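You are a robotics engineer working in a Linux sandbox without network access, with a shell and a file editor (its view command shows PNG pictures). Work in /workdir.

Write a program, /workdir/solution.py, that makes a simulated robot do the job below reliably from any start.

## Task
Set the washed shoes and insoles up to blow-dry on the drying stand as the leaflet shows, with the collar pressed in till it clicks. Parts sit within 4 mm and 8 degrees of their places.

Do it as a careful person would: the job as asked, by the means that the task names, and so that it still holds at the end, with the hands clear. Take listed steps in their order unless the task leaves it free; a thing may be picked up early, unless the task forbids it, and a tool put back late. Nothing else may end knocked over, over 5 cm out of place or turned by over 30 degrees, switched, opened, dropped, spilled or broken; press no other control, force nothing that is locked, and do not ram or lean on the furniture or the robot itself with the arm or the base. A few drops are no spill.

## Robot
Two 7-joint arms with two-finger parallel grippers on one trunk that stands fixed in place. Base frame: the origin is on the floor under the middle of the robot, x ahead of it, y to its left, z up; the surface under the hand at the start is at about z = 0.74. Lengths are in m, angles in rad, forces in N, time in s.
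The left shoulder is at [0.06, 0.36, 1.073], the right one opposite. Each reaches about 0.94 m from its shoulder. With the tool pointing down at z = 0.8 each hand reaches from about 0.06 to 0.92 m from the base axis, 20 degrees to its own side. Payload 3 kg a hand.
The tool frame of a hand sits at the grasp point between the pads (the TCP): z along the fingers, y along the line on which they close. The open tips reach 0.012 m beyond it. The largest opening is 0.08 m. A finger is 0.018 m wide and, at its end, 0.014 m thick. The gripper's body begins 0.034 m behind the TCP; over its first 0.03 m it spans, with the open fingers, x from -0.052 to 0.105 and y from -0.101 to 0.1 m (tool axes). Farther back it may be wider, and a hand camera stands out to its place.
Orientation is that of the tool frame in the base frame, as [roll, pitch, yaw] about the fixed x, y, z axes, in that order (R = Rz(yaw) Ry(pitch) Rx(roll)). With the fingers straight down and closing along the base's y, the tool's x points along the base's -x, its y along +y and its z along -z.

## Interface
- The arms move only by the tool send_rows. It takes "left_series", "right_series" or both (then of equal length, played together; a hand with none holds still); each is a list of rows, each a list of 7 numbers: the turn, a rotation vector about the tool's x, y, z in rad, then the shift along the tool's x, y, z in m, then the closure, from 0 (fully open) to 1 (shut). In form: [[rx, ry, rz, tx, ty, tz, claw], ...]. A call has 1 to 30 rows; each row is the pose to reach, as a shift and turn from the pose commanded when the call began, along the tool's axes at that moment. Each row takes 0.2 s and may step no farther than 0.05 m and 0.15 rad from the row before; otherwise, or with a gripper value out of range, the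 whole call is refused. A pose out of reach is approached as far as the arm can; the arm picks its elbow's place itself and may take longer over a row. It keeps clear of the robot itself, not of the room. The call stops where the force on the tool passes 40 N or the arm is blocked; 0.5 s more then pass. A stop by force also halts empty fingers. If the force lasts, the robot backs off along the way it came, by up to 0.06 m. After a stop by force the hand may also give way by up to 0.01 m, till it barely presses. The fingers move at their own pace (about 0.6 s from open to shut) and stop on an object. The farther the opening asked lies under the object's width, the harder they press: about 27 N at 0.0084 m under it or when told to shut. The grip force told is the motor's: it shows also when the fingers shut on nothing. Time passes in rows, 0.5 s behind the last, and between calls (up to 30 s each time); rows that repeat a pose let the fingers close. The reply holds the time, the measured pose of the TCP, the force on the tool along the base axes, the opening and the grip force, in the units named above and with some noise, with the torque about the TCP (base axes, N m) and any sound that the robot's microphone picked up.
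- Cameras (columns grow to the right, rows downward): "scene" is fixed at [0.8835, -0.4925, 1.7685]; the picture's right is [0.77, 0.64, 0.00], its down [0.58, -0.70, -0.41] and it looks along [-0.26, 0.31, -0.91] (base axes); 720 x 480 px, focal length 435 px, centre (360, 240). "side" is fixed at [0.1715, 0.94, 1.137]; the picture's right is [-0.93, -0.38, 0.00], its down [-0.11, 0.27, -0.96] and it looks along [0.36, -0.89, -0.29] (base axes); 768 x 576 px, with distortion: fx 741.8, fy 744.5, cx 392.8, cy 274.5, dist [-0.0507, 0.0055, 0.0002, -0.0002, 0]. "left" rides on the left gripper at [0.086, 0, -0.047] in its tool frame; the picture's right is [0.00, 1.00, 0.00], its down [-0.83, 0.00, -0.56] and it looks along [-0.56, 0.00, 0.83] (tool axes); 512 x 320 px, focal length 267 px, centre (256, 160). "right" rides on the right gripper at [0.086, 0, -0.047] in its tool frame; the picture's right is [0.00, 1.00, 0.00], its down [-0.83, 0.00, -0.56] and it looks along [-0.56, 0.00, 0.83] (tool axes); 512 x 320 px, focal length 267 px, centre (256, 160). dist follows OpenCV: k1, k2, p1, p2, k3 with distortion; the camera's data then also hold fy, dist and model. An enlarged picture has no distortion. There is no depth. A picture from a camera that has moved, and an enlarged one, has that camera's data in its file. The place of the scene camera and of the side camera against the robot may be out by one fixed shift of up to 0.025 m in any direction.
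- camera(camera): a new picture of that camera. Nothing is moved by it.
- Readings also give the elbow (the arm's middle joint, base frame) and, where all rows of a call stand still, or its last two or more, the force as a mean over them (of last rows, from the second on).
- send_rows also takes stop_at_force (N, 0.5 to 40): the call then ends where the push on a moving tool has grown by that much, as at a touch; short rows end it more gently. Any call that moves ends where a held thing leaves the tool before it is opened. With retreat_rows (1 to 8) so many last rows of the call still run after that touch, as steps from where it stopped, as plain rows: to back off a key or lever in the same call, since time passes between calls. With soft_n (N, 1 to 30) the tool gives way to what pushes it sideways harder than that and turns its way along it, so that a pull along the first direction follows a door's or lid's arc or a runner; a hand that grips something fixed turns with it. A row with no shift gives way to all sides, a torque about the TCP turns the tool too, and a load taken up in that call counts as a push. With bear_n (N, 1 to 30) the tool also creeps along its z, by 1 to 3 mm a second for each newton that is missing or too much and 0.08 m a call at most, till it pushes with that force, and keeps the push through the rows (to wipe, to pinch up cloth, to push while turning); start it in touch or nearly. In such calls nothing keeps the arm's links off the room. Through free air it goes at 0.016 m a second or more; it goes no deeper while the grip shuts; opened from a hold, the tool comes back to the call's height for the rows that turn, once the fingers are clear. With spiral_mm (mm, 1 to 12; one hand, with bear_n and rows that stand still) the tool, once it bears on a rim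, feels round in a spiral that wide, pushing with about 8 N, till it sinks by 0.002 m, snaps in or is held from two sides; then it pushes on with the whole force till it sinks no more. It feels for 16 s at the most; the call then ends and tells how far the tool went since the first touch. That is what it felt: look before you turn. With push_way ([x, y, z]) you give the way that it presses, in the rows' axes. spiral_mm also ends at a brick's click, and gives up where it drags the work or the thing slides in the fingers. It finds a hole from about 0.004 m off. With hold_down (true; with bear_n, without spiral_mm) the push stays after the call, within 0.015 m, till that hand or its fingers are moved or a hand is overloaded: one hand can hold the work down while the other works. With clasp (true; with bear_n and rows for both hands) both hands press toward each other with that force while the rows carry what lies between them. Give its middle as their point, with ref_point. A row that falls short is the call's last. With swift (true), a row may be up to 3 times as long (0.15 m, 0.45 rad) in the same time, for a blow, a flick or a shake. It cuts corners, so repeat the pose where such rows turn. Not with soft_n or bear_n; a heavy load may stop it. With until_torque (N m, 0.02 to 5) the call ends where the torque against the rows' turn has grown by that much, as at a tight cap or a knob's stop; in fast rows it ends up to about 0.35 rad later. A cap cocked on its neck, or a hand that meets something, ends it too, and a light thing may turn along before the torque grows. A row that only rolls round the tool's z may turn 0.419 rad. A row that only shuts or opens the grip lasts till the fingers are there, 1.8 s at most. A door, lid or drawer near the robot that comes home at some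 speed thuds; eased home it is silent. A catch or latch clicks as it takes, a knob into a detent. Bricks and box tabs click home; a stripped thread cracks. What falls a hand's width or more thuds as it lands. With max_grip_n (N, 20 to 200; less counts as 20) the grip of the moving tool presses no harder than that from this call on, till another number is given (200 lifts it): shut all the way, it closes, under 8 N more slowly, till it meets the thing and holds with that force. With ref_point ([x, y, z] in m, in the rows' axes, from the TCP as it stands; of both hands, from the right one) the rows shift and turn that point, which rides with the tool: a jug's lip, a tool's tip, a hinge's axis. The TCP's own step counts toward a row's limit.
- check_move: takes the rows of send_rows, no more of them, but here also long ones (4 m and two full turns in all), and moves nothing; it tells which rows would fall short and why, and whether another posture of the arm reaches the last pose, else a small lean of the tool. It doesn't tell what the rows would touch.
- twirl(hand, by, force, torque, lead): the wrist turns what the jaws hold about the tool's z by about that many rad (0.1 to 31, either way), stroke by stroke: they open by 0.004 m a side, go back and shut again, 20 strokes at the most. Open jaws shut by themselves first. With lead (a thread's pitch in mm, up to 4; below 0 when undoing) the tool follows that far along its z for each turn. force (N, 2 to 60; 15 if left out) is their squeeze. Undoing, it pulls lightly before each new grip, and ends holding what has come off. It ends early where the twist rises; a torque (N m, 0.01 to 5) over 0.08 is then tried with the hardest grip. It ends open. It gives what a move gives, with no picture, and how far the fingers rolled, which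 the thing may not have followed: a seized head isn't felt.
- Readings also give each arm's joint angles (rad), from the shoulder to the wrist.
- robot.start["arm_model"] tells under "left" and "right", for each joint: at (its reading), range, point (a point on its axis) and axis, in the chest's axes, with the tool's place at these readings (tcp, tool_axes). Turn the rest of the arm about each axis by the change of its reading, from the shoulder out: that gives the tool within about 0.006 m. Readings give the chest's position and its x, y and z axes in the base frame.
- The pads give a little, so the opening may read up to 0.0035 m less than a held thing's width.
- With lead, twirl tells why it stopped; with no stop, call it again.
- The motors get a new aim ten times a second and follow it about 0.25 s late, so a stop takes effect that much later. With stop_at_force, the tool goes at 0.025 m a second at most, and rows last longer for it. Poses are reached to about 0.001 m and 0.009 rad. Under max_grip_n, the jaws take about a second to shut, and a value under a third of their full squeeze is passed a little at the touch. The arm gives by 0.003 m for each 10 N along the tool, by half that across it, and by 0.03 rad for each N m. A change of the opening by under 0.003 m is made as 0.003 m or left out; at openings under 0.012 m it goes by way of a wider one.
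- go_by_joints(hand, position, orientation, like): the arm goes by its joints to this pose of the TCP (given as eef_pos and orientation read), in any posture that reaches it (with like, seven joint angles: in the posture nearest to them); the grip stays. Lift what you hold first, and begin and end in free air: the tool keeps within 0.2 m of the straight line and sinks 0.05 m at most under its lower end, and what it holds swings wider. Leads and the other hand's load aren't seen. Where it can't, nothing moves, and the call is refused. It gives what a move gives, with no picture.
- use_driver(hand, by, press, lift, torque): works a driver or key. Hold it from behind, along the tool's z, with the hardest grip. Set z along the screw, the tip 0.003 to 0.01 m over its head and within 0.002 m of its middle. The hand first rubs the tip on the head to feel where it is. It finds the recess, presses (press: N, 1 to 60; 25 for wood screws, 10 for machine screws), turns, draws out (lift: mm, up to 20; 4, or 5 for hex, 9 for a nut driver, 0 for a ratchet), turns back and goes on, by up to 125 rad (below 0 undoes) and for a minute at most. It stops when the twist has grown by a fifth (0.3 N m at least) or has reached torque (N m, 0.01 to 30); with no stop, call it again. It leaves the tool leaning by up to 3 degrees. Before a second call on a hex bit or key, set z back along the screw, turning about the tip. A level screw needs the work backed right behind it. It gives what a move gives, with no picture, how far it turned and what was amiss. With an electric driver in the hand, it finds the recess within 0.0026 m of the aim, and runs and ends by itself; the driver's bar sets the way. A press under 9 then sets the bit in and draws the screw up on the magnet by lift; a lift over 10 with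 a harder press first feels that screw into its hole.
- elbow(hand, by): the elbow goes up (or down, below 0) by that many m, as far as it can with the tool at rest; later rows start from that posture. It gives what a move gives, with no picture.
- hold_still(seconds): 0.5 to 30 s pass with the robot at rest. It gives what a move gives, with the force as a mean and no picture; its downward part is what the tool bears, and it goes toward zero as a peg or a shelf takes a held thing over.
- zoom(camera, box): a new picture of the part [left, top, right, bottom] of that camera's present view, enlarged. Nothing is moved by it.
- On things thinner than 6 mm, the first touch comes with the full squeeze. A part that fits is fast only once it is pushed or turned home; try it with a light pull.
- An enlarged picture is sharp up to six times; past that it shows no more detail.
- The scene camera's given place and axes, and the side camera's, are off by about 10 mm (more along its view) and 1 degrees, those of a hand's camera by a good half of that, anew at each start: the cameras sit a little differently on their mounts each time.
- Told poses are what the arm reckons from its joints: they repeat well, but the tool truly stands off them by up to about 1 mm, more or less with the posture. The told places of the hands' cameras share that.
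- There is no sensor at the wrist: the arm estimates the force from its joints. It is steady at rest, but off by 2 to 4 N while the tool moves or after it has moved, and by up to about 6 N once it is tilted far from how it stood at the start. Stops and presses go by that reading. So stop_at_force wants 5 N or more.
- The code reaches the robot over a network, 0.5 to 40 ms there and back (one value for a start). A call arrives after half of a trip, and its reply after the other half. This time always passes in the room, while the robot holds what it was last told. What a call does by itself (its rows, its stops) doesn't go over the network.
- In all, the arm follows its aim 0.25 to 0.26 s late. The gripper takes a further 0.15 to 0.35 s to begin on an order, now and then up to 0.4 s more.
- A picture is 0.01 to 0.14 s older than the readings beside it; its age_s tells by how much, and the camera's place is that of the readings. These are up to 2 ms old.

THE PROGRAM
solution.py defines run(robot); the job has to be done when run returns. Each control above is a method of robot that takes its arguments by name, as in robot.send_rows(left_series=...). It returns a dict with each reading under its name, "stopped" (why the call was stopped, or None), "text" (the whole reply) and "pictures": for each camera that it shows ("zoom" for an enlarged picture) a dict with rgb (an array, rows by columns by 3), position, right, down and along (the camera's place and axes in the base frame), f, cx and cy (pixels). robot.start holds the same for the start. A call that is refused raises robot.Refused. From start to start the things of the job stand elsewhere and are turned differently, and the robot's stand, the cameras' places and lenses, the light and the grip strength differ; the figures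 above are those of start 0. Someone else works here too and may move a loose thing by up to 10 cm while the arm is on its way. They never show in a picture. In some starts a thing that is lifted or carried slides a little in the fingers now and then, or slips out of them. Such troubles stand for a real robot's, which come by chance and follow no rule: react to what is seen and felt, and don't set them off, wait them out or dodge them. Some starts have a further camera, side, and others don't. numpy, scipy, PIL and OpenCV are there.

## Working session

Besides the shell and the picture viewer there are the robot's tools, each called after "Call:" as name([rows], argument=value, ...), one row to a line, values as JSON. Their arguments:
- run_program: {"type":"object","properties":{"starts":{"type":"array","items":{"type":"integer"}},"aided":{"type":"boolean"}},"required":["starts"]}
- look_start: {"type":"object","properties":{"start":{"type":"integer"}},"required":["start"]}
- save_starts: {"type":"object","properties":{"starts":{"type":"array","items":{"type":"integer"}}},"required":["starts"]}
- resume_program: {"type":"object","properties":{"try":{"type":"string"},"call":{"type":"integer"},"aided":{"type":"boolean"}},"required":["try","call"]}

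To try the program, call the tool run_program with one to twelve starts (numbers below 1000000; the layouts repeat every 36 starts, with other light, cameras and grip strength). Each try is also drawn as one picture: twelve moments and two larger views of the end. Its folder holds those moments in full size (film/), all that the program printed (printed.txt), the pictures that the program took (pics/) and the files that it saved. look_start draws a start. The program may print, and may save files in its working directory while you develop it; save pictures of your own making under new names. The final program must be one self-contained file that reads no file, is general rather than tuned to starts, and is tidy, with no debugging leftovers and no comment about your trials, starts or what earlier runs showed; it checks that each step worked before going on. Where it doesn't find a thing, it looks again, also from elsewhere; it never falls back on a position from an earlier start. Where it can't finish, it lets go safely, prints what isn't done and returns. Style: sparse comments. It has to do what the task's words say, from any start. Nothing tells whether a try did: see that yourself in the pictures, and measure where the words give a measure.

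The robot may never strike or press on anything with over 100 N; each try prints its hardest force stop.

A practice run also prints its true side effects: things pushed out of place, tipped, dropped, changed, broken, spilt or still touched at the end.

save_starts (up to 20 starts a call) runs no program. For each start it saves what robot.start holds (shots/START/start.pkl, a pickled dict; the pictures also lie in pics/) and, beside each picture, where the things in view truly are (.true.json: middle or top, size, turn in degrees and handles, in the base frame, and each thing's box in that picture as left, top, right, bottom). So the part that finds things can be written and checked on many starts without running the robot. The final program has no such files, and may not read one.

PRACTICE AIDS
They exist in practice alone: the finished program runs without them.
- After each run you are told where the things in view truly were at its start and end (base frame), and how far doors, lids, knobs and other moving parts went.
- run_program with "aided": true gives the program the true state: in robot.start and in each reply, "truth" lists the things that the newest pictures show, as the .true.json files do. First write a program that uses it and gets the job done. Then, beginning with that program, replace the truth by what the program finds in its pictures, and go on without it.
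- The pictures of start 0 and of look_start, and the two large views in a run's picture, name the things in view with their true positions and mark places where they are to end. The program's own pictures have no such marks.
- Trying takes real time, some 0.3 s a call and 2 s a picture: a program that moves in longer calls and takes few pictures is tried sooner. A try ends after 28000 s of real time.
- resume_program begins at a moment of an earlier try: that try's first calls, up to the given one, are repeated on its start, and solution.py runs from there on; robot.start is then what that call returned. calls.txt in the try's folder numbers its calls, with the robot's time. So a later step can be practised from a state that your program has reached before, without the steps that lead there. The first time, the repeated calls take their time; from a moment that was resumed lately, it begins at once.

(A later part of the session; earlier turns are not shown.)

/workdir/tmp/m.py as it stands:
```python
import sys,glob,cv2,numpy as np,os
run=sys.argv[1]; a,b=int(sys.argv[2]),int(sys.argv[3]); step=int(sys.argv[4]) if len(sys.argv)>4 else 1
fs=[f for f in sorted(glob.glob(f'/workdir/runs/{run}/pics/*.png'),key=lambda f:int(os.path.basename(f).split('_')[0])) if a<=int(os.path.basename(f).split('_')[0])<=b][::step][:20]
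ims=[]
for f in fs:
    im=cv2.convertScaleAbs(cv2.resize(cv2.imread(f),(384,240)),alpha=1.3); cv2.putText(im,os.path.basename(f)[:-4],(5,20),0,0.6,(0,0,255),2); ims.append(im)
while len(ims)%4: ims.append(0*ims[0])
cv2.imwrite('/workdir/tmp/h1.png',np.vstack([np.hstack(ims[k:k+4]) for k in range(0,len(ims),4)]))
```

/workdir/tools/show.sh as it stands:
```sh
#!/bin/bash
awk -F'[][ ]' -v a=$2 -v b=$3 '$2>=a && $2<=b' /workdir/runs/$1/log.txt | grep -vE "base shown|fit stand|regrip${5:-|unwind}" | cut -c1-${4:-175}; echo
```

```bash
cd /workdir && cat src/b_arm.py src/d_things.py
```

```text
# ---------------------------------------------------------------- arms

SHOULDER = {'left': np.array([60, 360, 333.0]), 'right': np.array([60, -360, 333.0])}
CAMERA = pose(np.transpose([[0, 1, 0], [-0.8271, 0, -0.5621], [-0.5621, 0, 0.8271]]), (86, 0, -47))
WIDE = 80


def posture(side, T):
    """Joint angles with the elbow up for tool poses T, with the wrist, the elbow and the wrist's distance."""
    x, z = T[..., :3, 0], T[..., :3, 2]
    wrist = hub = T[..., :3, 3] - 207 * z
    for _ in range(6):
        line = wrist - SHOULDER[side]
        way, span = unit(line), np.clip(length(line), 200, 719.3)
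        left = unit(np.cross(UP, way))
        above = np.cross(way, left)
        dip = np.arccos((span ** 2 + 392.8 ** 2 - 326.6 ** 2) / (2 * span * 392.8)) + 0.2116
        forearm = way * np.cos(dip)[..., None] - above * np.sin(dip)[..., None]
        bend = np.cross(forearm, z)
        bent_back = (dot(bend, left) < 0) & (dot(forearm, z) > 0.88)
        hinge = bend * np.where(bent_back, -1, 1)[..., None] + 0.15 * left
        hinge = unit(hinge - z * dot(hinge, z)[..., None])
        out = np.cross(z, hinge)
        wrist = hub - 88 * out
    rise = np.arccos((span ** 2 + 326.6 ** 2 - 392.8 ** 2) / (2 * span * 326.6))
    elbow = SHOULDER[side] + 326.6 * (way * np.cos(rise)[..., None] + above * np.sin(rise)[..., None])
    sign = 1 if side == 'right' else -1
    joints = np.stack([sign * np.arctan2(way[..., 1], way[..., 0]), np.arccos(way[..., 2]) - rise - 0.2554, 0 * dip,
                       dip + rise + 0.2554, sign * np.arctan2(dot(hinge, np.cross(forearm, left)), dot(hinge, left)),
                       np.arctan2(dot(forearm, out), dot(forearm, z)),
                       wrap(sign * np.arctan2(dot(x, hinge), -dot(x, out)) + 0.785) - 0.785], -1)
    return joints, wrist, elbow, length(wrist - SHOULDER[side])


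def excess(value, easy, scale):
    return (np.maximum(value - easy, 0) / scale) ** 2


def strain(side, T, reach=715):
    """How awkward the tool poses are for the arm: 0 is easy, inf is out of reach."""
    joints, wrist, _, span = posture(side, T)
    across, roll, bend, spin = joints[..., 0], abs(joints[..., 4]), joints[..., 5], abs(joints[..., 6] + 0.785)
    cost = (excess(span, 690, 14) + excess(spin, 2.1, 0.3) + excess(280, wrist[..., 0], 25) + excess(across, 0.95, 0.1)
            + 0.1 * spin + 0.5 * roll ** 2 + excess(roll, 1.5, 0.2))
    fine = (span < reach) & (span > 270) & (wrist[..., 0] > 200) & (across < 1.25)
    return np.where(fine & (spin < 2.7) & (roll < 2.1) & (bend > -0.35) & (bend < 2.8), cost, np.inf)


def sweep(side, A, B):
    """Poses on the straight line from A to B that turn the hand the way its joints would."""
    ends = np.array([A, B])
    joints = posture(side, ends)[0]
    joints[:, ::2] *= 1 if side == 'right' else -1

    def blend(pair, steps):
        return np.linspace(pair[0], pair[1], steps + 1)

    def turns(steps):
        q = blend(joints, steps)
        R = Rotation.from_euler('ZY', np.c_[q[:, 0], q[:, 1] + q[:, 3]]) * Rotation.from_euler('ZYZ', q[:, 4:])
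        errors = (R[[0, -1]].inv() * Rotation.from_matrix(ends[:, :3, :3])).as_rotvec()
        return R * Rotation.from_rotvec(blend(errors, steps))

    R = turns(20)
    steps = int(max(apart(A, B)[0] / 35, 20 * (R[:-1].inv() * R[1:]).magnitude().max() / 0.125)) + 1
    return list(map(pose, turns(steps).as_matrix(), blend(ends[:, :3, 3], steps)))[1:]


def hand_boxes(opening):
    """The hand as boxes (low and high corner) in the tool frame; the fingers come first."""
    g = opening / 2
    finger = [((-9, g, -7), (9, g + 13.5, 12)), ((-10, g + 2, -17), (10, g + 19, -7)),
              ((-10.5, g + 3, -34), (10.5, g + 26, -17))]
    other = [((a[0], -b[1], a[2]), (b[0], -a[1], b[2])) for a, b in finger]
    return np.array([*finger, *other, ((-20, -101, -55), (20, 101, -34)), ((-32, -103, -100), (32, 103, -55)),
                     ((-53, -19, -82), (-20, 19, -43)), ((20, -24, -100), (112, 24, -35)),
                     ((-55, -55, -290), (55, 55, -100))], float)


def hand_corners(opening):
    boxes = hand_boxes(opening)
    return np.vstack([boxes[:, pick, (0, 1, 2)] for pick in itertools.product((0, 1), repeat=3)])


@functools.cache
def hand_mesh(opening):
    """The hand without its wrist, in the tool frame."""
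    return Mesh(*[block(*(low + high)[:2] / 2, *(high - low)[:2] / 2, (low[2], high[2]), 'w')
                  for low, high in hand_boxes(opening)[:-1]])


def hand_gap(points, opening):
    """The least distance, up to 30 mm, from the hand to points given in the tool frame."""
    points = points[(points[:, 2] < 42) & (points[:, 2] > -320) & (abs(points[:, 1]) < 133)
                    & (abs(points[:, 0] - 28) < 114)]
    gap = 30.0
    for low, high in hand_boxes(opening):
        outside = np.maximum(low - points, points - high)
        outside = outside[outside.max(1) < gap]
        if len(outside):
            gap = min(gap, (length(np.maximum(outside, 0)) + np.minimum(outside.max(1), 0)).min())
    return gap


class Arm:
    """grip is the tool's pose in the frame of the held thing; seen is the same as the hand's camera makes it out.

    width is the gap at which the fingers first held it.
    unsure tells that the other hand should look at it too, and strange that this hand did not recognise it.
    """

    def __init__(self, robot, side, sounds):
        self.robot, self.side, self.sounds, self.partner = robot, side, sounds, None
        self.mount, self.white, self.opening = np.eye(4), None, WIDE
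        self.held = self.grasp = self.grip = self.seen = self.width = None
        self.unsure = self.strange = False
        self.read(robot.start)

    def read(self, reply, lost=False):
        side = self.side
        self.T = pose(Rotation.from_euler('xyz', reply[side + '_orientation']).as_matrix(),
                      1000 * np.array(reply[side + '_eef_pos']) - TABLE)
        self.gap = 1000 * reply[side + '_finger_gap']
        self.force = np.array(reply[side + '_contact_force'])
        self.joints = np.array(reply[side + '_joint angles'])
        self.sounds += re.findall(r'\b(snap|pop)\b', reply['text'])
        if self.held:
            self.held.T = self.T @ inv(self.grip)
            if lost or not self.grips(self.grasp):
                thing, self.held = self.held, None
                raise Slip(f'the {thing.kind.name} slipped out of the fingers', thing)

    def play(self, poses, **options):
        """Runs through up to 30 poses and returns the reply."""
        steps = [untwist(inv(self.T) @ T) for T in poses[:30]]
        rows = [[*map(float, six[3:]), *map(float, six[:3] / 1000), 1 - self.opening / WIDE] for six in steps]
        reply = self.robot.send_rows(**{self.side + '_series': rows}, **options)
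        self.read(reply, 'left the tool' in (reply['stopped'] or ''))
        self.partner.read(reply)
        return reply

    def follow(self, poses):
        """Runs through the poses and raises Mishap if that is cut short."""
        for start in range(0, len(poses), 26):
            part = poses[start:start + 26]
            stopped = self.play(between(self.T, part[0], 45, 8) + part[1:])['stopped']
            if stopped or np.greater(apart(self.T, part[-1]), (24, 10)).any():
                raise Mishap(f'the {self.side} arm did not get there: {stopped or "out of reach"}')

    def line(self, T, step=20):
        self.follow(between(self.T, T, step, 6))

    def settle(self, T):
        for _ in range(3):
            distance, angle = apart(self.T, T)
            if distance < 0.3 and angle < 0.2:
                break
            self.follow(between(self.T, T, 10, 3) + [T])

    def feel(self, T, force, step=4):
        """Moves slowly towards T and tells whether it met something on the way."""
        return bool(self.play(between(self.T, T, step, 3), stop_at_force=force)['stopped'])

    def open(self, opening):
        self.opening = float(np.clip(opening, 0, WIDE))
        self.play([self.T] * 3)

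    @property
    def load(self):
        """Points on the held thing, in the tool frame."""
        return apply(inv(self.grip), self.held.mesh.cloud[::3]) if self.held else None

    def grips(self, grasp):
        return self.gap > max(1.2, 0.7 * grasp.width - 2)

    def assume(self, T):
        """Goes by the joints, if it can, into the posture with the elbow up for the tool pose."""
        with contextlib.suppress(self.robot.Refused):
            self.read(self.robot.go_by_joints(
                hand=self.side, position=((T[:3, 3] + TABLE) / 1000).tolist(),
                orientation=Rotation.from_matrix(T[:3, :3]).as_euler('xyz').tolist(),
                like=posture(self.side, T)[0].tolist()))

    def untangle(self):
        """If the wrist has wound up to the end of a joint, lifts the arm from the shoulder and straightens it aloft."""
        if max(abs(self.joints[4]), abs(self.joints[6] + 0.785)) < 2.8:
            return
        shoulder = SHOULDER[self.side]
        axis = unit(np.cross(self.T[:3, 3] - shoulder, UP))
        swing = shift(*shoulder) @ twist(np.r_[0, 0, 0, 0.09 * axis]) @ shift(*-shoulder)
        for _ in range(15):
            if self.T[2, 3] < 370:
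                self.play(between(self.T, swing @ self.T, 10, 6), stop_at_force=15)
                log('  rise', self.T[:3, 3], self.joints)
        if self.T[2, 3] > 250:
            self.assume(shift(520, shoulder[1] / 2, 400) @ DOWN)

    def picture(self, thing=None, margin=15):
        """A picture of the hand's camera, enlarged to the thing if one is given."""
        if thing is not None:
            points = apply(inv(self.T @ self.mount @ CAMERA) @ thing.T, thing.mesh.vertices)
            depth = np.maximum(points[:, 2:], 20)
            pixels = np.clip(points[:, :2] / depth * 266.7, (-256, -160), (256, 160))
            low, high = pixels.min(0), pixels.max(0)
            half = max(((high - low) / 2 + margin * 266.7 / depth.mean()) / (1.6, 1)) * np.array([1.6, 1])
            if half[1] < 130:
                half = np.maximum(half, (64, 40))
                middle = np.clip((low + high) / 2 + (256, 160), half, (512, 320) - half)
                reply = self.robot.zoom(camera=self.side, box=np.r_[middle - half, middle + half].tolist())
                return View(self, reply['pictures']['zoom'])
        return View(self, self.robot.camera(camera=self.side)['pictures'][self.side])


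# ---------------------------------------------------------------- the things and how to hold them

class Grasp:
    """A spare grasp serves to pick up what has fallen over, but not to seat it; a close one crowds the camera."""

    def __init__(self, T, width, play, cost, spare=False):
        self.T, self.width, self.cost, self.spare = T, width, cost, spare
        self.opening, self.close = min(width + 2 * play, WIDE), False


def grasps(point, width, play, pitches=(0,), rolls=(0,), yaws=(0,), frame=np.eye(4), cost=0, per=(15, 15)):
    """Grasps from above in the frame, closing along its y, with the camera on either side."""
    return [Grasp(shift(*point) @ frame @ turn(z=yaw) @ turn(x=roll) @ turn(y=pitch) @ DOWN @ turn(z=flip), width, play,
                  cost + (pitch / per[0]) ** 2 + (roll / per[1]) ** 2)
            for yaw, roll, pitch, flip in itertools.product(yaws, rolls, pitches, (0, 180))]


def around(point, width, frame=np.eye(4), backs=(0,), pitches=range(0, 360, 15), yaws=(0,), cost=3):
    """Spare grasps from all round the closing line, with the pads drawn back by these amounts."""
    return [Grasp(g.T @ shift(z=-back), width, 9, cost + back / 3, True)
            for g in grasps(point, width, 9, pitches, yaws=yaws, frame=frame) for back in backs]


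class Kind:
    """cue is the colour that gives a thing away, and needs the least score of a sighting."""

    def __init__(self, name, count, mesh, cue, needs, candidates=(), spins=1, rests=(np.eye(4),), trust=1):
        self.name, self.count, self.mesh, self.cue, self.rests, self.trust = name, count, mesh, cue, rests, trust
        self.needs, self.marks, self.alike, self.reversals = needs, mesh.marks(cue), [np.eye(4)], []
        self.round, self.candidates = spins > 4, candidates
        self.twins = np.array([turn(z=360 * k / spins) for k in range(spins)])
        for grasp in candidates:
            grasp.close = length(mesh.cloud - apply(grasp.T, CAMERA[:3, 3])).min() < 38
            grasp.cost += 1.5 * grasp.close

    @functools.cache
    def holds(self, spare=False):
        """The grasps that leave room for the thing itself, with or without the spare ones."""
        return [g for g in self.candidates if g.spare <= spare and self.admits(g.T, g.opening)]

    def admits(self, T, opening):
        return all(hand_gap(apply(inv(T @ shift(z=-back)), self.mesh.cloud), opening) > 1.2 for back in (0, 8, 20))

    def misfit(self, A, B):
        """Distance of the middles (mm) and angle (degrees) between two poses.

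        Turns that don't show are left out, and an insole's lean in its slot counts for little.
        """
        angle = min(apart(A, B @ twin)[1] for twin in self.twins)
        if self.round:
            angle = np.degrees(np.arccos(min(dot(A[:3, 2], B[:3, 2]), 1)))
        offset = apply(inv(B) @ A, self.mesh.centre) - self.mesh.centre
        return length(offset * (1, 0.4 if self is INSOLE else 1, 1)), angle

    def differ(self, A, B):
        distance, angle = self.misfit(A, B)
        return distance > 6 or angle > 12


class Thing:
    def __init__(self, kind, T):
        self.kind, self.mesh, self.T = kind, kind.mesh, T

    @property
    def middle(self):
        return apply(self.T, self.mesh.centre)

    @property
    def level(self):
        """The upright frame at the thing's origin that heads the way its x does."""
        return shift(*self.T[:3, 3]) @ turn(z=heading_of(self.T))

    @property
    def on_edge(self):
        return self.kind is INSOLE and self.T[2, 2] > 0.95

    @property
    def spread(self):
        """How it may be off where it rests."""
        if self.on_edge:
            return np.array([30, 30, 0, 0.15, 0, 0.5])
        if self.kind is DRYER or max(dot(self.T[2, :3], rest[2, :3]) for rest in self.kind.rests) < 0.9999:
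            return LOOSE
        return SLIDING * (1, 1, 1, 1, 1, not self.kind.round)


def span(limit, step):
    return np.arange(-limit, limit + 1, step)


STAND = Kind('stand', 1, stand_mesh(), 't', 0.9)
LEAFLET = Kind('leaflet', 1, leaflet_mesh(), 'c', 0.65, trust=0.02)
RACK = Kind('insole rack', 1, rack_mesh(), 'd', 0.65, spins=2)
HOLDER = Kind('dryer holder', 1, holder_mesh(), 'd', 0.8, spins=4)
SHOE = Kind('shoe', 2, shoe_mesh(), 'g', 0.8,
            grasps((14, 0, 40), 51.5, 10, span(30, 15), span(10, 10), per=(15, 6))
            + around((-35, 0, 16), 66) + around((-50, 0, 18), 36, turn(x=90)), trust=0.2)
INSOLE = Kind('insole', 2, insole_mesh(), 'n', 0.7,
              [g for x, z in ((30, 48), (10, 39), (-15, 34), (-35, 33))
               for rise in (0, 10) for g in grasps((x, 0, z + rise), 4, 8, span(30, 15), cost=(x / 20) ** 2 + rise)]
              + [g for x in (-45, -30) for g in around((x, 0, 20.6), 41.2, turn(x=90), (6, 11.3), (0, 180))]
              + around((-15, 0, 20), 4, backs=(12,), pitches=range(45, 316, 15)) + around((62, 0, 42), 4),
              rests=(shift(z=1.95) @ turn(x=90), shift(z=1.95) @ turn(x=-90)))
JOINER = Kind('joiner', 2, joiner_mesh(), 'k', 0.95,
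              grasps((0, 0, 53), 20, 9, span(45, 5), per=(10, 10))
              + [g for z, width in ((53, 20), (31, 29), (9, 20))
                 for g in around((0, 0, z), width, backs=(0, 6), pitches=range(30, 181, 15))]
              + around((0, 0, 31), 62, turn(x=90), (0, 4), (0,), cost=10), spins=24)
SPOUT = Kind('spout', 2, spout_mesh(), 'b', 0.85,
             grasps((17, 0, 47), 22, 9, span(45, 15), span(40, 10), per=(10, 10))
             + around((37.5, 0, 20), 28, backs=(6,), pitches=span(45, 15), yaws=(-30, 0, 30))
             + around((37.5, 0, 12), 28, turn(z=90), (0, 6)) + around((-40.6, 0, 18), 22, turn(z=90), (0, 6))
             + around((-20, 0, 46), 22, turn(x=90), (0, 6)) + around((-20, 0, 46), 22))
CARTRIDGE = Kind('cartridge', 1, cartridge_mesh(), 'l', 0.95,
                 grasps((0, 0, 22), 5.8, 8, span(20, 10), per=(10, 10))
                 + around((0, 0, 22), 5.8, pitches=span(45, 15))
                 + around((0, 0, 22), 19.6, pitches=span(45, 15), yaws=(90,))
                 + [g for back, pitches in ((10.3, (0,)), (12.8, (-15, 15)), (15.3, (-30, 30)))
                    for g in around((0, 0, 3), 44.2, backs=(back,), pitches=pitches, yaws=range(0, 180, 20))]
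                 + around((0, 0, 3), 44.2, backs=(0, 8), pitches=range(60, 301, 20), yaws=range(0, 180, 20)), spins=2)
COLLAR = Kind('collar', 1, collar_mesh(), 'o', 0.95,
              grasps((0, 0, 30), 56, 9, span(45, 15), per=(10, 10))
              + around((0, 0, 24), 56, backs=(0, 8), pitches=range(45, 181, 15)), spins=24)
DRYER = Kind('dryer', 1, dryer_mesh(), 'p', 0.9,
             grasps((0, 0, 112), 56.4, 10, span(45, 15), span(30, 15), yaws=(-20, 0, 20), per=(15, 8))
             + [g for side in (-1, 1) for rise in (0, -15, -30, -45) for yaw in span(20, 10)
                for g in grasps((0, 0, 65), 51.5, 9, (side * (90 - rise),), frame=turn(z=90 + yaw), per=(90, 90),
                                cost=(yaw / 12) ** 2 + (rise / 20) ** 2)]
             + [g for z, width in ((65, 51.5), (112, 56.4)) for side in (-90, 90) for g in around(
                 (0, 0, z), width, turn(z=90), (7,), side + span(45, 15), span(27, 9))]
             + [g for roll in (-110, -90, -70, 70, 90, 110)
                for g in around((75, 0, 97), 34.5, turn(x=roll, y=-3.75), (0, 6), span(45, 15), cost=12)]
             + around((0, 0, 15), 40, backs=(0, 6), pitches=range(60, 181, 20), yaws=range(0, 360, 30), cost=20),
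             rests=(shift(z=19.5) @ turn(84.9, 6.1), shift(z=19.5) @ turn(-84.9, 6.1)))
CARTRIDGE.alike = [turn(z=yaw) for yaw in range(0, 180, 30)]
DRYER.alike = [turn(z=yaw) for yaw in (0, -6, 6, -12, 12, -20, 20, -30, 30, -42, 42)]
SPOUT.alike = [shift(37.5) @ turn(z=yaw) @ shift(-37.5) for yaw in (0, -10, 10)]
SPOUT.reversals = [shift(-3.1) @ turn(z=180)]
LEAFLET.alike = [shift(x, y) for x in span(20, 20) for y in span(16, 16)]
RACK.alike = [shift(y=y) @ turn(z=yaw) for y in (-4, 0, 4) for yaw in (-3, 0, 3)]
KINDS = (LEAFLET, STAND, HOLDER, RACK, SHOE, INSOLE, SPOUT, CARTRIDGE, COLLAR, DRYER, JOINER)


class Seat:
    """A place for a kind of thing on a base.

    depth is how far the thing sinks in, push how hard it is pressed home and sag how it settles when let go.
    """

    def __init__(self, kind, x, y, z, depth=0, push=0, leeway=(3.4, 7), sag=np.eye(4)):
        self.kind, self.local, self.depth, self.push, self.sag = kind, shift(x, y, z), depth, push, sag
        self.leeway = np.array(leeway)


DROOP = shift(37.5, 0, -8.6) @ turn(y=-4) @ shift(-37.5, 0, 8.6)
LIST = shift(20) @ turn(y=1.8) @ shift(-20)
STEPS = [[Seat(SHOE, -60, y, 12, leeway=(2.3, 2.5)) for y in (-44, 44)],
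         [Seat(INSOLE, -60.3, y, 12, 20, leeway=(2.2, 10)) for y in (-102.4, 102.4)],
         [Seat(JOINER, 68, y, 18, 24, 10) for y in (-44, 44)],
         [Seat(SPOUT, 30.5, y, 56, 24, 10, (2.2, 1.6), DROOP) for y in (-44, 44)],
         [Seat(CARTRIDGE, 132, 0, 18, 24, 6, (3, 5))],
         [Seat(COLLAR, 132, 0, 34, 8, 25)],
         [Seat(DRYER, 132, 0, 46, 28, 8, (3.2, 3), LIST)]]
SEATS = [seat for seats in STEPS for seat in seats]
COVERS = dict(zip(STEPS[2] + STEPS[4], STEPS[3] + STEPS[5]))
IN_HOLDER = Seat(DRYER, 0, 0, 7, 29, sag=LIST)
IN_COLLAR = Seat(DRYER, 132, 0, 46, 28, sag=LIST)
IN_RACK = [Seat(INSOLE, -3, y, 10, 20) for y in (-20, 20)]
SPINS = np.array([turn(z=yaw) for yaw in range(0, 360, 15)])
```

```bash
cd /workdir && cat src/f_plan.py; tools/show.sh 083_start271 465 497 220
```

```text
# ---------------------------------------------------------------- planning

SIDES = ('left', 'right')
STANDOFF = 85
PARK = {'left': shift(420, 500, 380) @ turn(z=-90) @ DOWN, 'right': shift(480, -400, 380) @ turn(z=-90) @ DOWN}


def other_side(side):
    return SIDES[side == 'left']


def bulk(side, T):
    """Middles of balls of 62 mm radius that fill the arm from the hand to the elbow."""
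    _, wrist, elbow, _ = posture(side, T)
    return np.vstack([apply(T, [(0, 0, -155), (0, 0, -207)]), np.linspace(wrist, elbow, 6)])


class Table:
    """The table fills a corner of the room: walls stand at its back and on its right.

    Until its edges are measured the walls count as near.
    """
    DEPTH, WIDTH = 830, 1280

    def __init__(self):
        self.front, self.back, self.right, self.left = 200, 1000, -510, 780

    def measure(self, views):
        front, left = table_edges(views)
        if front is not None:
            self.front, self.back = front, front + self.DEPTH
        if left is not None:
            self.right, self.left = left - self.WIDTH, left

    def holds(self, points, margin=25):
        x, y = points[..., 0], points[..., 1]
        return (abs(2 * x - self.front - self.back) < self.back - self.front - 2 * margin) & (
            abs(2 * y - self.right - self.left) < self.left - self.right - 2 * margin)


class Room:
    """What the hand, the wrist and a carried thing have to keep clear of."""

    def __init__(self, things, table, floor, setbacks, hands=None):
        """All below the height floor counts as taken.

        setbacks lists the tool poses that have led to trouble, each with its hand.
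        hands gives the pose and opening of each hand as an obstacle to the other; by default they are parked.
        """
        self.table, self.floor, self.setbacks = table, floor, setbacks
        self.parts = [(t.middle, t.mesh.radius, apply(t.T, t.mesh.cloud)) for t in things]
        self.tree = cKDTree(np.vstack([[(0, 0, -1e3)], *[part[2] for part in self.parts]]), balanced_tree=False)
        self.hands = hands or {side: (PARK[side], WIDE) for side in SIDES}
        self.balls = {side: bulk(side, T) for side, (T, _) in self.hands.items()}

    def to_other_arm(self, side, T, opening, balls):
        others, (there, width) = self.balls[other_side(side)], self.hands[other_side(side)]
        gap = min(cdist(balls, others).min() - 160, cdist(apply(T, hand_corners(opening)), others).min() - 62,
                  cdist(apply(there, hand_corners(width)), balls).min() - 62)
        if length(T[:3, 3] - there[:3, 3]) < 330:
            gap = min(gap, hand_gap(apply(inv(T) @ there, hand_mesh(round(width)).cloud[::3]), opening))
        return gap

    def to_walls(self, points):
        table = self.table
        return min(table.back - points[:, 0].max(), points[:, 1].min() - table.right, points[:, 2].min() - self.floor)

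    def distances(self, points, limit):
        return np.minimum(self.tree.query(points, distance_upper_bound=limit)[0], limit)

    def to_things(self, points, limit=30):
        return self.distances(points, limit).min()

    def gap(self, side, T, opening, load=None):
        """The least clearance, up to 30 mm, with the tool at T; load holds points in the tool frame."""
        balls = bulk(side, T)
        gap = min(self.to_walls(apply(T, hand_corners(opening))), self.to_walls(balls[2:]) - 62,
                  self.to_things(balls[2:], 92) - 62, balls[-1, 1] - self.table.right - 125,
                  self.to_other_arm(side, T, opening, balls))
        back, middle = inv(T), apply(T, (0, 0, -130))
        for centre, radius, points in self.parts:
            if gap > -5 and length(centre - middle) < radius + 215:
                gap = min(gap, hand_gap(apply(back, points), opening))
        if load is not None:
            points = apply(T, load)
            gap = min(gap, self.to_walls(points), self.to_things(points))
        return gap

    def route(self, arm, goal):
        """The lowest clear way of the hand to the goal."""
        side, start, opening, load = arm.side, arm.T, max(arm.opening, arm.gap), arm.load
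        leave, arrive = (min(15, self.gap(side, T, opening, load)) - 2 for T in (start, goal))

        def raised(T, height, inward):
            back = unit((SHOULDER[side] - T[:3, 3]) * (1, 1, 0))
            return shift(*(inward * back + max(height - T[2, 3], 0) * UP)) @ T

        def shortfall(legs, bound):
            worst = 0
            for poses, need in legs:
                if not np.isfinite(strain(side, np.array(poses))).all():
                    worst = max(worst, 3)
                if (posture(side, np.array(poses))[3] > 718).any():
                    worst = max(worst, 12)
                for T in poses:
                    if worst >= bound:
                        return worst
                    worst = max(worst, need - self.gap(side, T, opening, load))
            return worst

        def by(out, a, b):
            return [(between(start, out, 15, 6) + between(out, a, 22, 6), leave), (sweep(side, a, b), 22),
                    (between(b, goal, 22, 6), arrive)]

        def ways():
            if max(np.divide(apart(start, goal), (60, 20))) < 1:
                yield [(between(start, goal, 15, 6), min(leave, arrive))]
            exits = [start] if arm.held or leave > 12 else [start @ shift(z=-60), start]
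            low = min(start[2, 3], goal[2, 3])
            for rise, inward in sorted(itertools.product((0, 25, 50, 80, 120, 170, 240), (0, 50, 120, -70)),
                                       key=lambda pair: np.abs(pair).sum()):
                for out in exits:
                    yield by(out, raised(out, low + rise, inward), raised(goal, low + rise, inward))
            for _ in range(80):
                if least > 8:
                    height = RANDOM.uniform(low, 460)
                    a, b = (shift(*RANDOM.normal(size=2) * spread) @ raised(T, height, 0)
                            for T, spread in ((exits[0], 90), (goal, 40)))
                    yield by(exits[0], a, b)

        best, least = None, 18
        for legs in ways():
            missing = shortfall(legs, least)
            if missing < least:
                best, least = [T for poses, _ in legs for T in poses], missing
            if least <= 0:
                break
        if best is None:
            raise Mishap(f'no clear way for the {side} hand')
        return best

    def doubt(self, side, T):
        """The cost of the tool poses' likeness to those that have led to trouble."""
        squares = [(T - bad)[..., :3, :] ** 2 for hand, bad in self.setbacks if hand == side]
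        return sum(7 * np.exp(-(square / (0.3, 0.3, 0.3, 3600)).sum((-2, -1))) for square in squares)

    def toll(self, side, T, opening, closed):
        """The cost of the tight spots when the hand comes to T along its fingers and lifts from there."""
        ways = [(T @ shift(z=-back), opening) for back in (0, 20, 50, STANDOFF)]
        ways += [(shift(z=rise) @ T, closed) for rise in (25, 55)]
        strains, gap = strain(side, np.array([way[0] for way in ways])), 30
        for where, width in ways:
            gap = min(gap, self.gap(side, where, width))
            if gap < 0.6 or np.isinf(strains).any():
                return np.inf
        if gap < 12 and self.gap(side, T, closed) < 0.6:
            return np.inf
        return excess(11, gap, 3) + strains.max() - strains[0] + self.doubt(side, T)

    def viewpoint(self, side, target, distance, heading=None, slopes=(32, 44, 56), rate=None):
        """An easy and clear tool pose from which the hand's camera looks at the target, and its cost.

        rate, if given, tells what a tool pose adds to the cost.
        """
        tries = list(itertools.product(range(0, 360, 15), slopes, (1, 1.2, 1.5)))
        poses = np.array([turn(y=slope - 55.8, z=yaw) @ DOWN for yaw, slope, _ in tries])
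        for T, (_, _, far) in zip(poses, tries):
            T[:3, 3] = target - apply(T @ CAMERA, (0, 0, far * distance))
        yaws, slopes, fars = np.transpose(tries)
        costs = strain(side, poses) + self.doubt(side, poses) + 8 * (fars - 1) + (slopes - slopes.min()) / 24
        costs += excess(0.1, posture(side, poses)[0][:, 5], 0.2)
        if heading is not None:
            costs += (wrap(np.radians(yaws - heading)) / 0.3) ** 2
        for k in np.flatnonzero(np.isfinite(costs)) if rate else ():
            costs[k] += rate(poses[k])
        for k in np.argsort(costs):
            if np.isfinite(costs[k]) and self.gap(side, poses[k], WIDE) > 25:
                return costs[k], poses[k]
        return np.inf, None


class Stop:
    """A place where a thing can be taken up or put down, as the poses that it may have there and their costs.

    actual is the pose of a thing that stands there now, if the fingers may press it into one of the others.
    After rate, costs holds a lower bound for each pose, hand and grasp; check makes the best of them exact.
    """

    def __init__(self, kind, poses, costs=0, seat=None, base=None, actual=None):
        self.kind, self.seat, self.base, self.actual = kind, seat, base, actual
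        self.poses = (np.array(poses)[:, None] @ kind.twins).reshape(-1, 4, 4)
        self.extra = np.repeat(np.zeros(len(poses)) + costs, len(kind.twins))

    def rate(self, holds):
        tools = self.poses[:, None] @ np.array([g.T for g in holds])
        fine = (tools[..., 2, :3] @ hand_corners(60).T).min(-1) + tools[..., 2, 3] > 1
        fine &= [not (g.spare and self.seat) for g in holds]
        self.holds, self.checked = holds, {}
        self.costs = np.full((len(self.poses), 2, len(holds)), np.inf)
        for k, side in enumerate(SIDES):
            self.costs[:, k][fine] = strain(side, tools[fine])
        self.costs += self.extra[:, None, None]

    def check(self, room, side, g, taking):
        """Adds the clearance to the cost of the best pose for this hand and grasp; False if that was done before."""
        k = self.costs[:, side, g].argmin()
        if (k, side, g) in self.checked:
            return False
        grasp = self.holds[g]
        T, best = self.poses[k] @ grasp.T, (np.inf, None)
        openings = [(grasp.opening, 0), (grasp.width + 7, 1 + taking)]
        if self.actual is not None:
            openings += [(grasp.width + 11, 1), (grasp.width + 28, 1)]
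        for opening, price in openings:
            if price < best[0] and (self.kind.admits(inv(self.actual) @ T, opening - 1.5) if self.actual is not None
                                    else not price or self.kind.admits(grasp.T, opening)):
                best = min(best, (room.toll(SIDES[side], T, opening, grasp.width) + price, opening), key=first)
        self.costs[k, side, g] += best[0]
        self.checked[k, side, g] = best[1]
        return True

    def choice(self, side, g):
        """The thing's pose and the opening of the fingers."""
        k = self.costs[:, side, g].argmin()
        return self.poses[k], self.checked[k, side, g]


class InHand(Stop):
    """Where a chain begins if a hand has the thing already, in the last of the holds."""

    def __init__(self, arm):
        self.side = SIDES.index(arm.side)

    def rate(self, holds):
        self.costs = np.full((1, 2, len(holds)), np.inf)
        self.costs[0, self.side, -1] = 0

    def check(self, *_):
        return False


class Handover(Stop):
    """Where a chain begins if one hand takes the thing from the source and passes it to the other."""
    TURNS = np.array([turn(z=yaw) @ turn(y=tilt) @ turn(z=spin) @ DOWN for yaw in range(0, 360, 20)
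                      for tilt in (20, 40, 60, 80, 95) for spin in range(0, 360, 30)])
    SPOTS = sorted(itertools.product((500,), (0, -120, 120), (200, 300)), key=lambda s: abs(s[1]) + 3 * s[2])

    def __init__(self, kind, source):
        self.kind, self.source = kind, source

    def rate(self, holds):
        self.source.rate(holds)
        self.holds, self.checked = holds, {}
        tools = np.array([g.T for g in holds])
        self.takers = [k for k, g in enumerate(holds) if not g.spare]
        facing = np.einsum('gi,tli->gtl', tools[:, :3, 2], (self.kind.twins[:, None] @ tools[self.takers])[..., :3, 2])
        self.pairs = np.where(facing < 0.3, 22 + 3 * facing, np.inf) + np.array([g.cost for g in holds])[:, None, None]
        self.pairs = np.stack([self.pairs, self.pairs])
        self.costs = np.full((len(self.kind.twins), 2, len(holds)), np.inf)
        for side in (0, 1):
            self.costs[:, side, self.takers] = self.totals(side).min(0)

    def totals(self, side):
        """The costs by the giver's grasp, the twin and the taker's grasp."""
        return self.source.costs[:, 1 - side].min(0)[:, None, None] + self.pairs[side]

    def best(self, side, g):
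        totals = self.totals(side)[..., self.takers.index(g)]
        return np.unravel_index(totals.argmin(), totals.shape)

    def check(self, room, side, g, _):
        pick, twin = self.best(side, g)
        if not self.source.check(room, 1 - side, pick, True):
            if (side, pick, twin, g) in self.checked:
                return False
            cost, self.checked[side, pick, twin, g] = self.meeting(room, side, self.holds[pick], twin, self.holds[g])
            self.pairs[side, pick, twin, self.takers.index(g)] += cost
        self.costs[:, side, self.takers] = self.totals(side).min(0)
        return True

    def meeting(self, room, side, pick, twin, grasp):
        """The cost of passing the thing between these grasps, and the giver's pose for it."""
        giver, taker = SIDES[1 - side], SIDES[side]
        relative, gap = inv(pick.T) @ self.kind.twins[twin] @ grasp.T, 30
        for own, other in ((0, 0), (0, 25), (25, 0), (0, 55), (55, 0)):
            T = shift(z=other) @ inv(relative) @ shift(z=-own)
            for giving, taking in ((pick.opening, grasp.opening), (pick.width, grasp.width)):
                gap = min(gap, hand_gap(apply(T, hand_mesh(round(giving)).cloud[::3]), taking))
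            if gap < 6:
                return np.inf, None
        for spot in self.SPOTS:
            poses = shift(*spot) @ self.TURNS
            ways = [(giver, poses), (giver, poses @ shift(z=-STANDOFF)),
                    (taker, poses @ relative), (taker, poses @ relative @ shift(z=-STANDOFF))]
            costs = sum(strain(arm, T) + excess(T[:, 2, 2], -0.5, 0.4) + room.doubt(arm, T) for arm, T in ways) / 2
            for k in np.argsort(costs)[:25]:
                if np.isfinite(costs[k]) and all(room.gap(arm, T[k], WIDE) > 25 for arm, T in ways) and cdist(
                        bulk(giver, poses[k])[1:], bulk(taker, poses[k] @ relative)[1:]).min() > 230:
                    return costs[k] + excess(16, gap, 3), poses[k]
        return np.inf, None

    def choice(self, side, g):
        """The giver's grasp and pose, and the twin that the taker goes by."""
        pick, twin = self.best(side, g)
        return pick, self.checked[side, pick, twin, g], self.kind.twins[twin]


def cheapest(room, holds, stops, bound):
    """The best chain of up to three carries from the first stop to the second, as its cost and its carries.

    A carry is (from, to, side, grasp). Clearances are worked out only for chains that look best.
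    """
    stops = [copy.copy(stop) for stop in stops]
    for stop in stops:
        stop.rate(holds)
    prices = np.tile([12 + g.cost for g in holds], 2)
    least = np.array([stop.costs.min(0).ravel() for stop in stops])
    legs = np.array([(least + row + prices).min(1) for row in least])
    np.fill_diagonal(legs, 0)
    while True:
        onward = legs.copy()
        onward[1:, 0] = np.inf
        totals = onward[0][:, None] + onward + onward[:, 1]
        a, b = np.unravel_index(totals.argmin(), totals.shape)
        if not totals[a, b] < bound:
            return np.inf, []
        chain = list(dict.fromkeys([0, a, b, 1]))
        carries = [(m, n, *divmod((least[m] + least[n] + prices).argmin(), len(holds)))
                   for m, n in zip(chain, chain[1:])]
        for m, side, g in sorted((m, side, g) for *ends, side, g in carries for m in ends):
            if stops[m].check(room, side, g, m == 0):
                least[m] = stops[m].costs.min(0).ravel()
                legs[m] = legs[:, m] = (least + least[m] + prices).min(1)
                legs[m, m] = 0
                break
        else:
            return totals[a, b], [(stops[m], stops[n], side, g) for m, n, side, g in carries]
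[467 622s] across dryer 0.88 [ 0.5  0.   0.3 -0.  -0.4  0. ] 
[472 634s]   rows {'stop_at_force': 6} F [-2.  -0.9 -1.7] gap 0.0513 STOP stopped in row 9 (right hand): FORCE []
[472 634s] touch: left 12.4
[473 634s] across dryer 0.89 [ 0.1 -0.   0.3 -0.  -0.2 -0. ] 
[474 641s]   rows {'bear_n': 9, 'soft_n': 5} F [-4.3 -2.6  6. ] gap 0.0513 STOP  []
[474 641s] bear: left 12.4 off [-0.  -0.  -0.2 -0.3  0.1 -0.2]
[477 641s] across dryer 0.89 [ 0.1 -0.   0.3 -0.  -0.3 -0. ] 
[479 648s]   rows {'stop_at_force': 6} F [-2.  -1.  -1.3] gap 0.0513 STOP stopped in row 5 (right hand): FORCE []
[479 648s] touch: left 12.6
[480 648s] across dryer 0.9 [ 0.3 -0.   0.7 -0.  -0.2  0. ] 
[481 651s]   rows {'bear_n': 9, 'soft_n': 5} F [-5.  -1.6  7.6] gap 0.0513 STOP  []
[481 651s] bear: left 12.5 off [-0.   0.6 -0.4  0.1  0.1 -0.1]
[482 656s]   SPIRAL ['the right tool went since the first touch: [-0.0026, -0.0004, -0.0278]', 'stopped in row 8 (right hand): it sank and bears again, or is held from two sides; the commanded pose is now the measured on
[482 656s]   rows {'bear_n': 9, 'spiral_mm': 3} F [-3.2  0.6 -1.8] gap 0.0513 STOP stopped in row 8 (right hand): it sank and bears again, or is held from two sides; the commanded pose is now the measured one []
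[482 656s] spiral: left -15.1 off [ 0.  -2.1 -0.3  0.9  0.6  0.3]
[483 658s] touch: left -1.3
[483 658s] put: left -1.3
[484 659s]   open right 47.8 -> gap 51.6 F [-2.4  0.5 -8.6] q [0.05 1.16 0.07 1.16 1.54 1.51 0.83]
[485 660s]   open right 53.8 -> gap 54.3 F [-1.9  0.8 -7.2] q [0.05 1.16 0.07 1.16 1.54 1.51 0.83]
[486 662s]   open right 63.3 -> gap 63.0 F [-1.9  0.4 -6.8] q [0.05 1.16 0.07 1.16 1.54 1.51 0.83]
[487 664s]   rows {} F [-2.   1.9 -4.3] gap 0.0633 STOP  ['heard: pop']
[488 664s] MISHAP the stand is not where it was
[492 672s]   rows {} F [-2.   1.4 -0.2] gap 0.0633 STOP  ['heard: thud']
[493 674s]   rows {} F [-3.8 -0.9  0.3] gap 0.0798 STOP  ['heard: thud, thud, thud']
```

```bash
cd /workdir && sed -n 300,325p src/g_job.py; tools/show.sh 083_start271 440 470 220; python3 tmp/m.py 083_start271 480 492
```

```text
    """One attempt to carry the held thing to where and to leave it there.

    short is how far that pose lies above the seat, depth how far the thing is then sunk in, and slack how far from
    that pose it counts as arrived.
    watched tells whether the other hand has a view from the side; it is None until that hand is called.
    """

    def __init__(self, job, arm, stop, where):
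        self.job, self.arm, self.thing, self.seat, self.base = job, arm, arm.held, stop.seat, stop.base
        self.local, self.watched = inv(self.frame) @ where, None
        self.short = max(self.local[2, 3] - stop.seat.local[2, 3], 0) if stop.seat else 0
        self.depth = stop.seat.depth - self.short if stop.seat else 0
        self.way = where[:3, 2] if self.depth else UP
        self.slack = 4 if self.thing.kind is COLLAR else 6 if self.depth else 9

    @property
    def frame(self):
        return self.base.T if self.base else np.eye(4)

    def above(self, height):
        return shift(*(height * self.way)) @ self.frame @ self.local @ self.arm.grip

    @property
    def left(self):
        return dot(self.arm.T[:3, 3] - self.above(0)[:3, 3], self.way)

[442 582s]  fit collar 1 q 0.95 [773.1 -92.2  34.    0.    0.   72.5] moved 0.3 0.0
[442 582s] placed [-0.3  0.1  0.   0.   0.  90. ] [0.3 0. ] 
[442 582s] plan dryer 32.2 2 Stop
[442 582s] TAKE right dryer grasp [  0.   0.  65. 100.  90.   0.] opening 69.5 tool [ 711.3 -346.6   26.3    3.7    5.3   31.3]
[445 588s]  fit dryer 1 q 0.79 [ 766.2 -312.8   20.3  -84.7    6.3  121.9] moved 0.5 0.1
[447 589s]  fit dryer 1 q 0.82 [ 766.3 -312.7   20.3  -84.7    6.3  121.8] moved 0.1 0.1
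[453 598s]   open right 0 -> gap 51.3 F [0.3 1.2 1.6] q [-0.04  0.81  0.07  1.67 -0.06  0.78 -0.49]
[453 598s] PUT [773.3 -92.4  62.   -0.    0.   12.5] tool [773.3 -91.8 127.   87.5  90.    0. ] F [0.3 1.2 1.6]
[464 617s] across dryer 0.86 [ 0.  -0.   0.3 -0.  -0.4  0. ] 
[467 622s] across dryer 0.88 [ 0.5  0.   0.3 -0.  -0.4  0. ] 
```

```bash
cd /workdir && cat tmp/m.py; ls runs/083_start271/pics | tail -60 | head -40; grep -n "" runs/083_start271/calls.txt | sed -n 475,495p | cut -c1-200
```

```text
import sys,glob,cv2,numpy as np,os
run=sys.argv[1]; a,b=int(sys.argv[2]),int(sys.argv[3]); step=int(sys.argv[4]) if len(sys.argv)>4 else 1
fs=[f for f in sorted(glob.glob(f'/workdir/runs/{run}/pics/*.png'),key=lambda f:int(os.path.basename(f).split('_')[0])) if a<=int(os.path.basename(f).split('_')[0])<=b][::step][:20]
ims=[]
for f in fs:
    im=cv2.convertScaleAbs(cv2.resize(cv2.imread(f),(384,240)),alpha=1.3); cv2.putText(im,os.path.basename(f)[:-4],(5,20),0,0.6,(0,0,255),2); ims.append(im)
while len(ims)%4: ims.append(0*ims[0])
cv2.imwrite('/workdir/tmp/h1.png',np.vstack([np.hstack(ims[k:k+4]) for k in range(0,len(ims),4)]))
596_left.json
596_left.png
597_zoom.json
597_zoom.png
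606_zoom.json
606_zoom.png
608_right.json
608_right.png
612_right.json
612_right.png
614_right.json
614_right.png
620_left.json
620_left.png
622_left.json
622_left.png
624_left.json
624_left.png
626_left.json
626_left.png
632_right.json
632_right.png
634_right.json
634_right.png
636_right.json
636_right.png
640_right.json
640_right.png
647_left.json
647_left.png
650_left.json
650_left.png
652_left.json
652_left.png
655_left.json
655_left.png
661_right.json
661_right.png
664_right.json
664_right.png
475:475 641.3 s send_rows
476:476 641.3 s camera
477:477 641.4 s zoom
478:478 647.0 s send_rows
479:479 648.5 s send_rows
480:480 648.5 s zoom
481:481 650.7 s send_rows
482:482 656.4 s send_rows
483:483 657.7 s send_rows
484:484 658.8 s send_rows
485:485 660.4 s send_rows
486:486 661.9 s send_rows
487:487 664.0 s send_rows
488:488 664.1 s camera
489:489 666.7 s send_rows
490:490 668.8 s send_rows
491:491 670.1 s go_by_joints
492:492 671.9 s send_rows
493:493 674.5 s send_rows
494:494 676.8 s send_rows
495:495 676.8 s camera
```

View /workdir/tmp/h1.png

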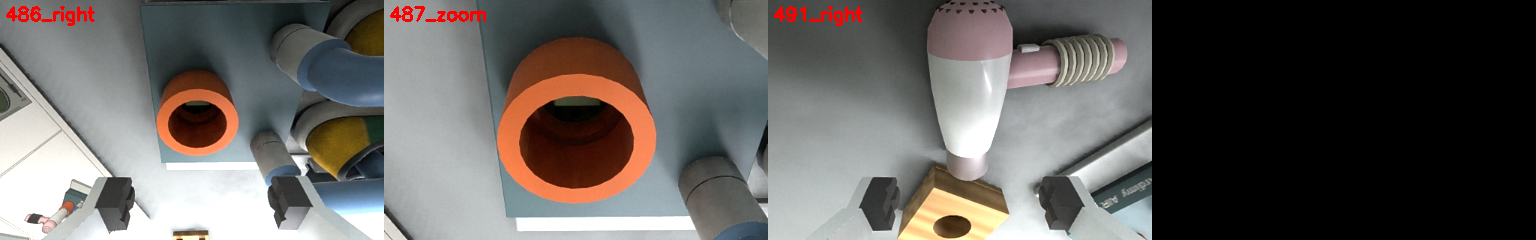

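```bash
cd /workdir && python3 tmp/m.py 083_start271 505 548
```

```text
(no output)
```

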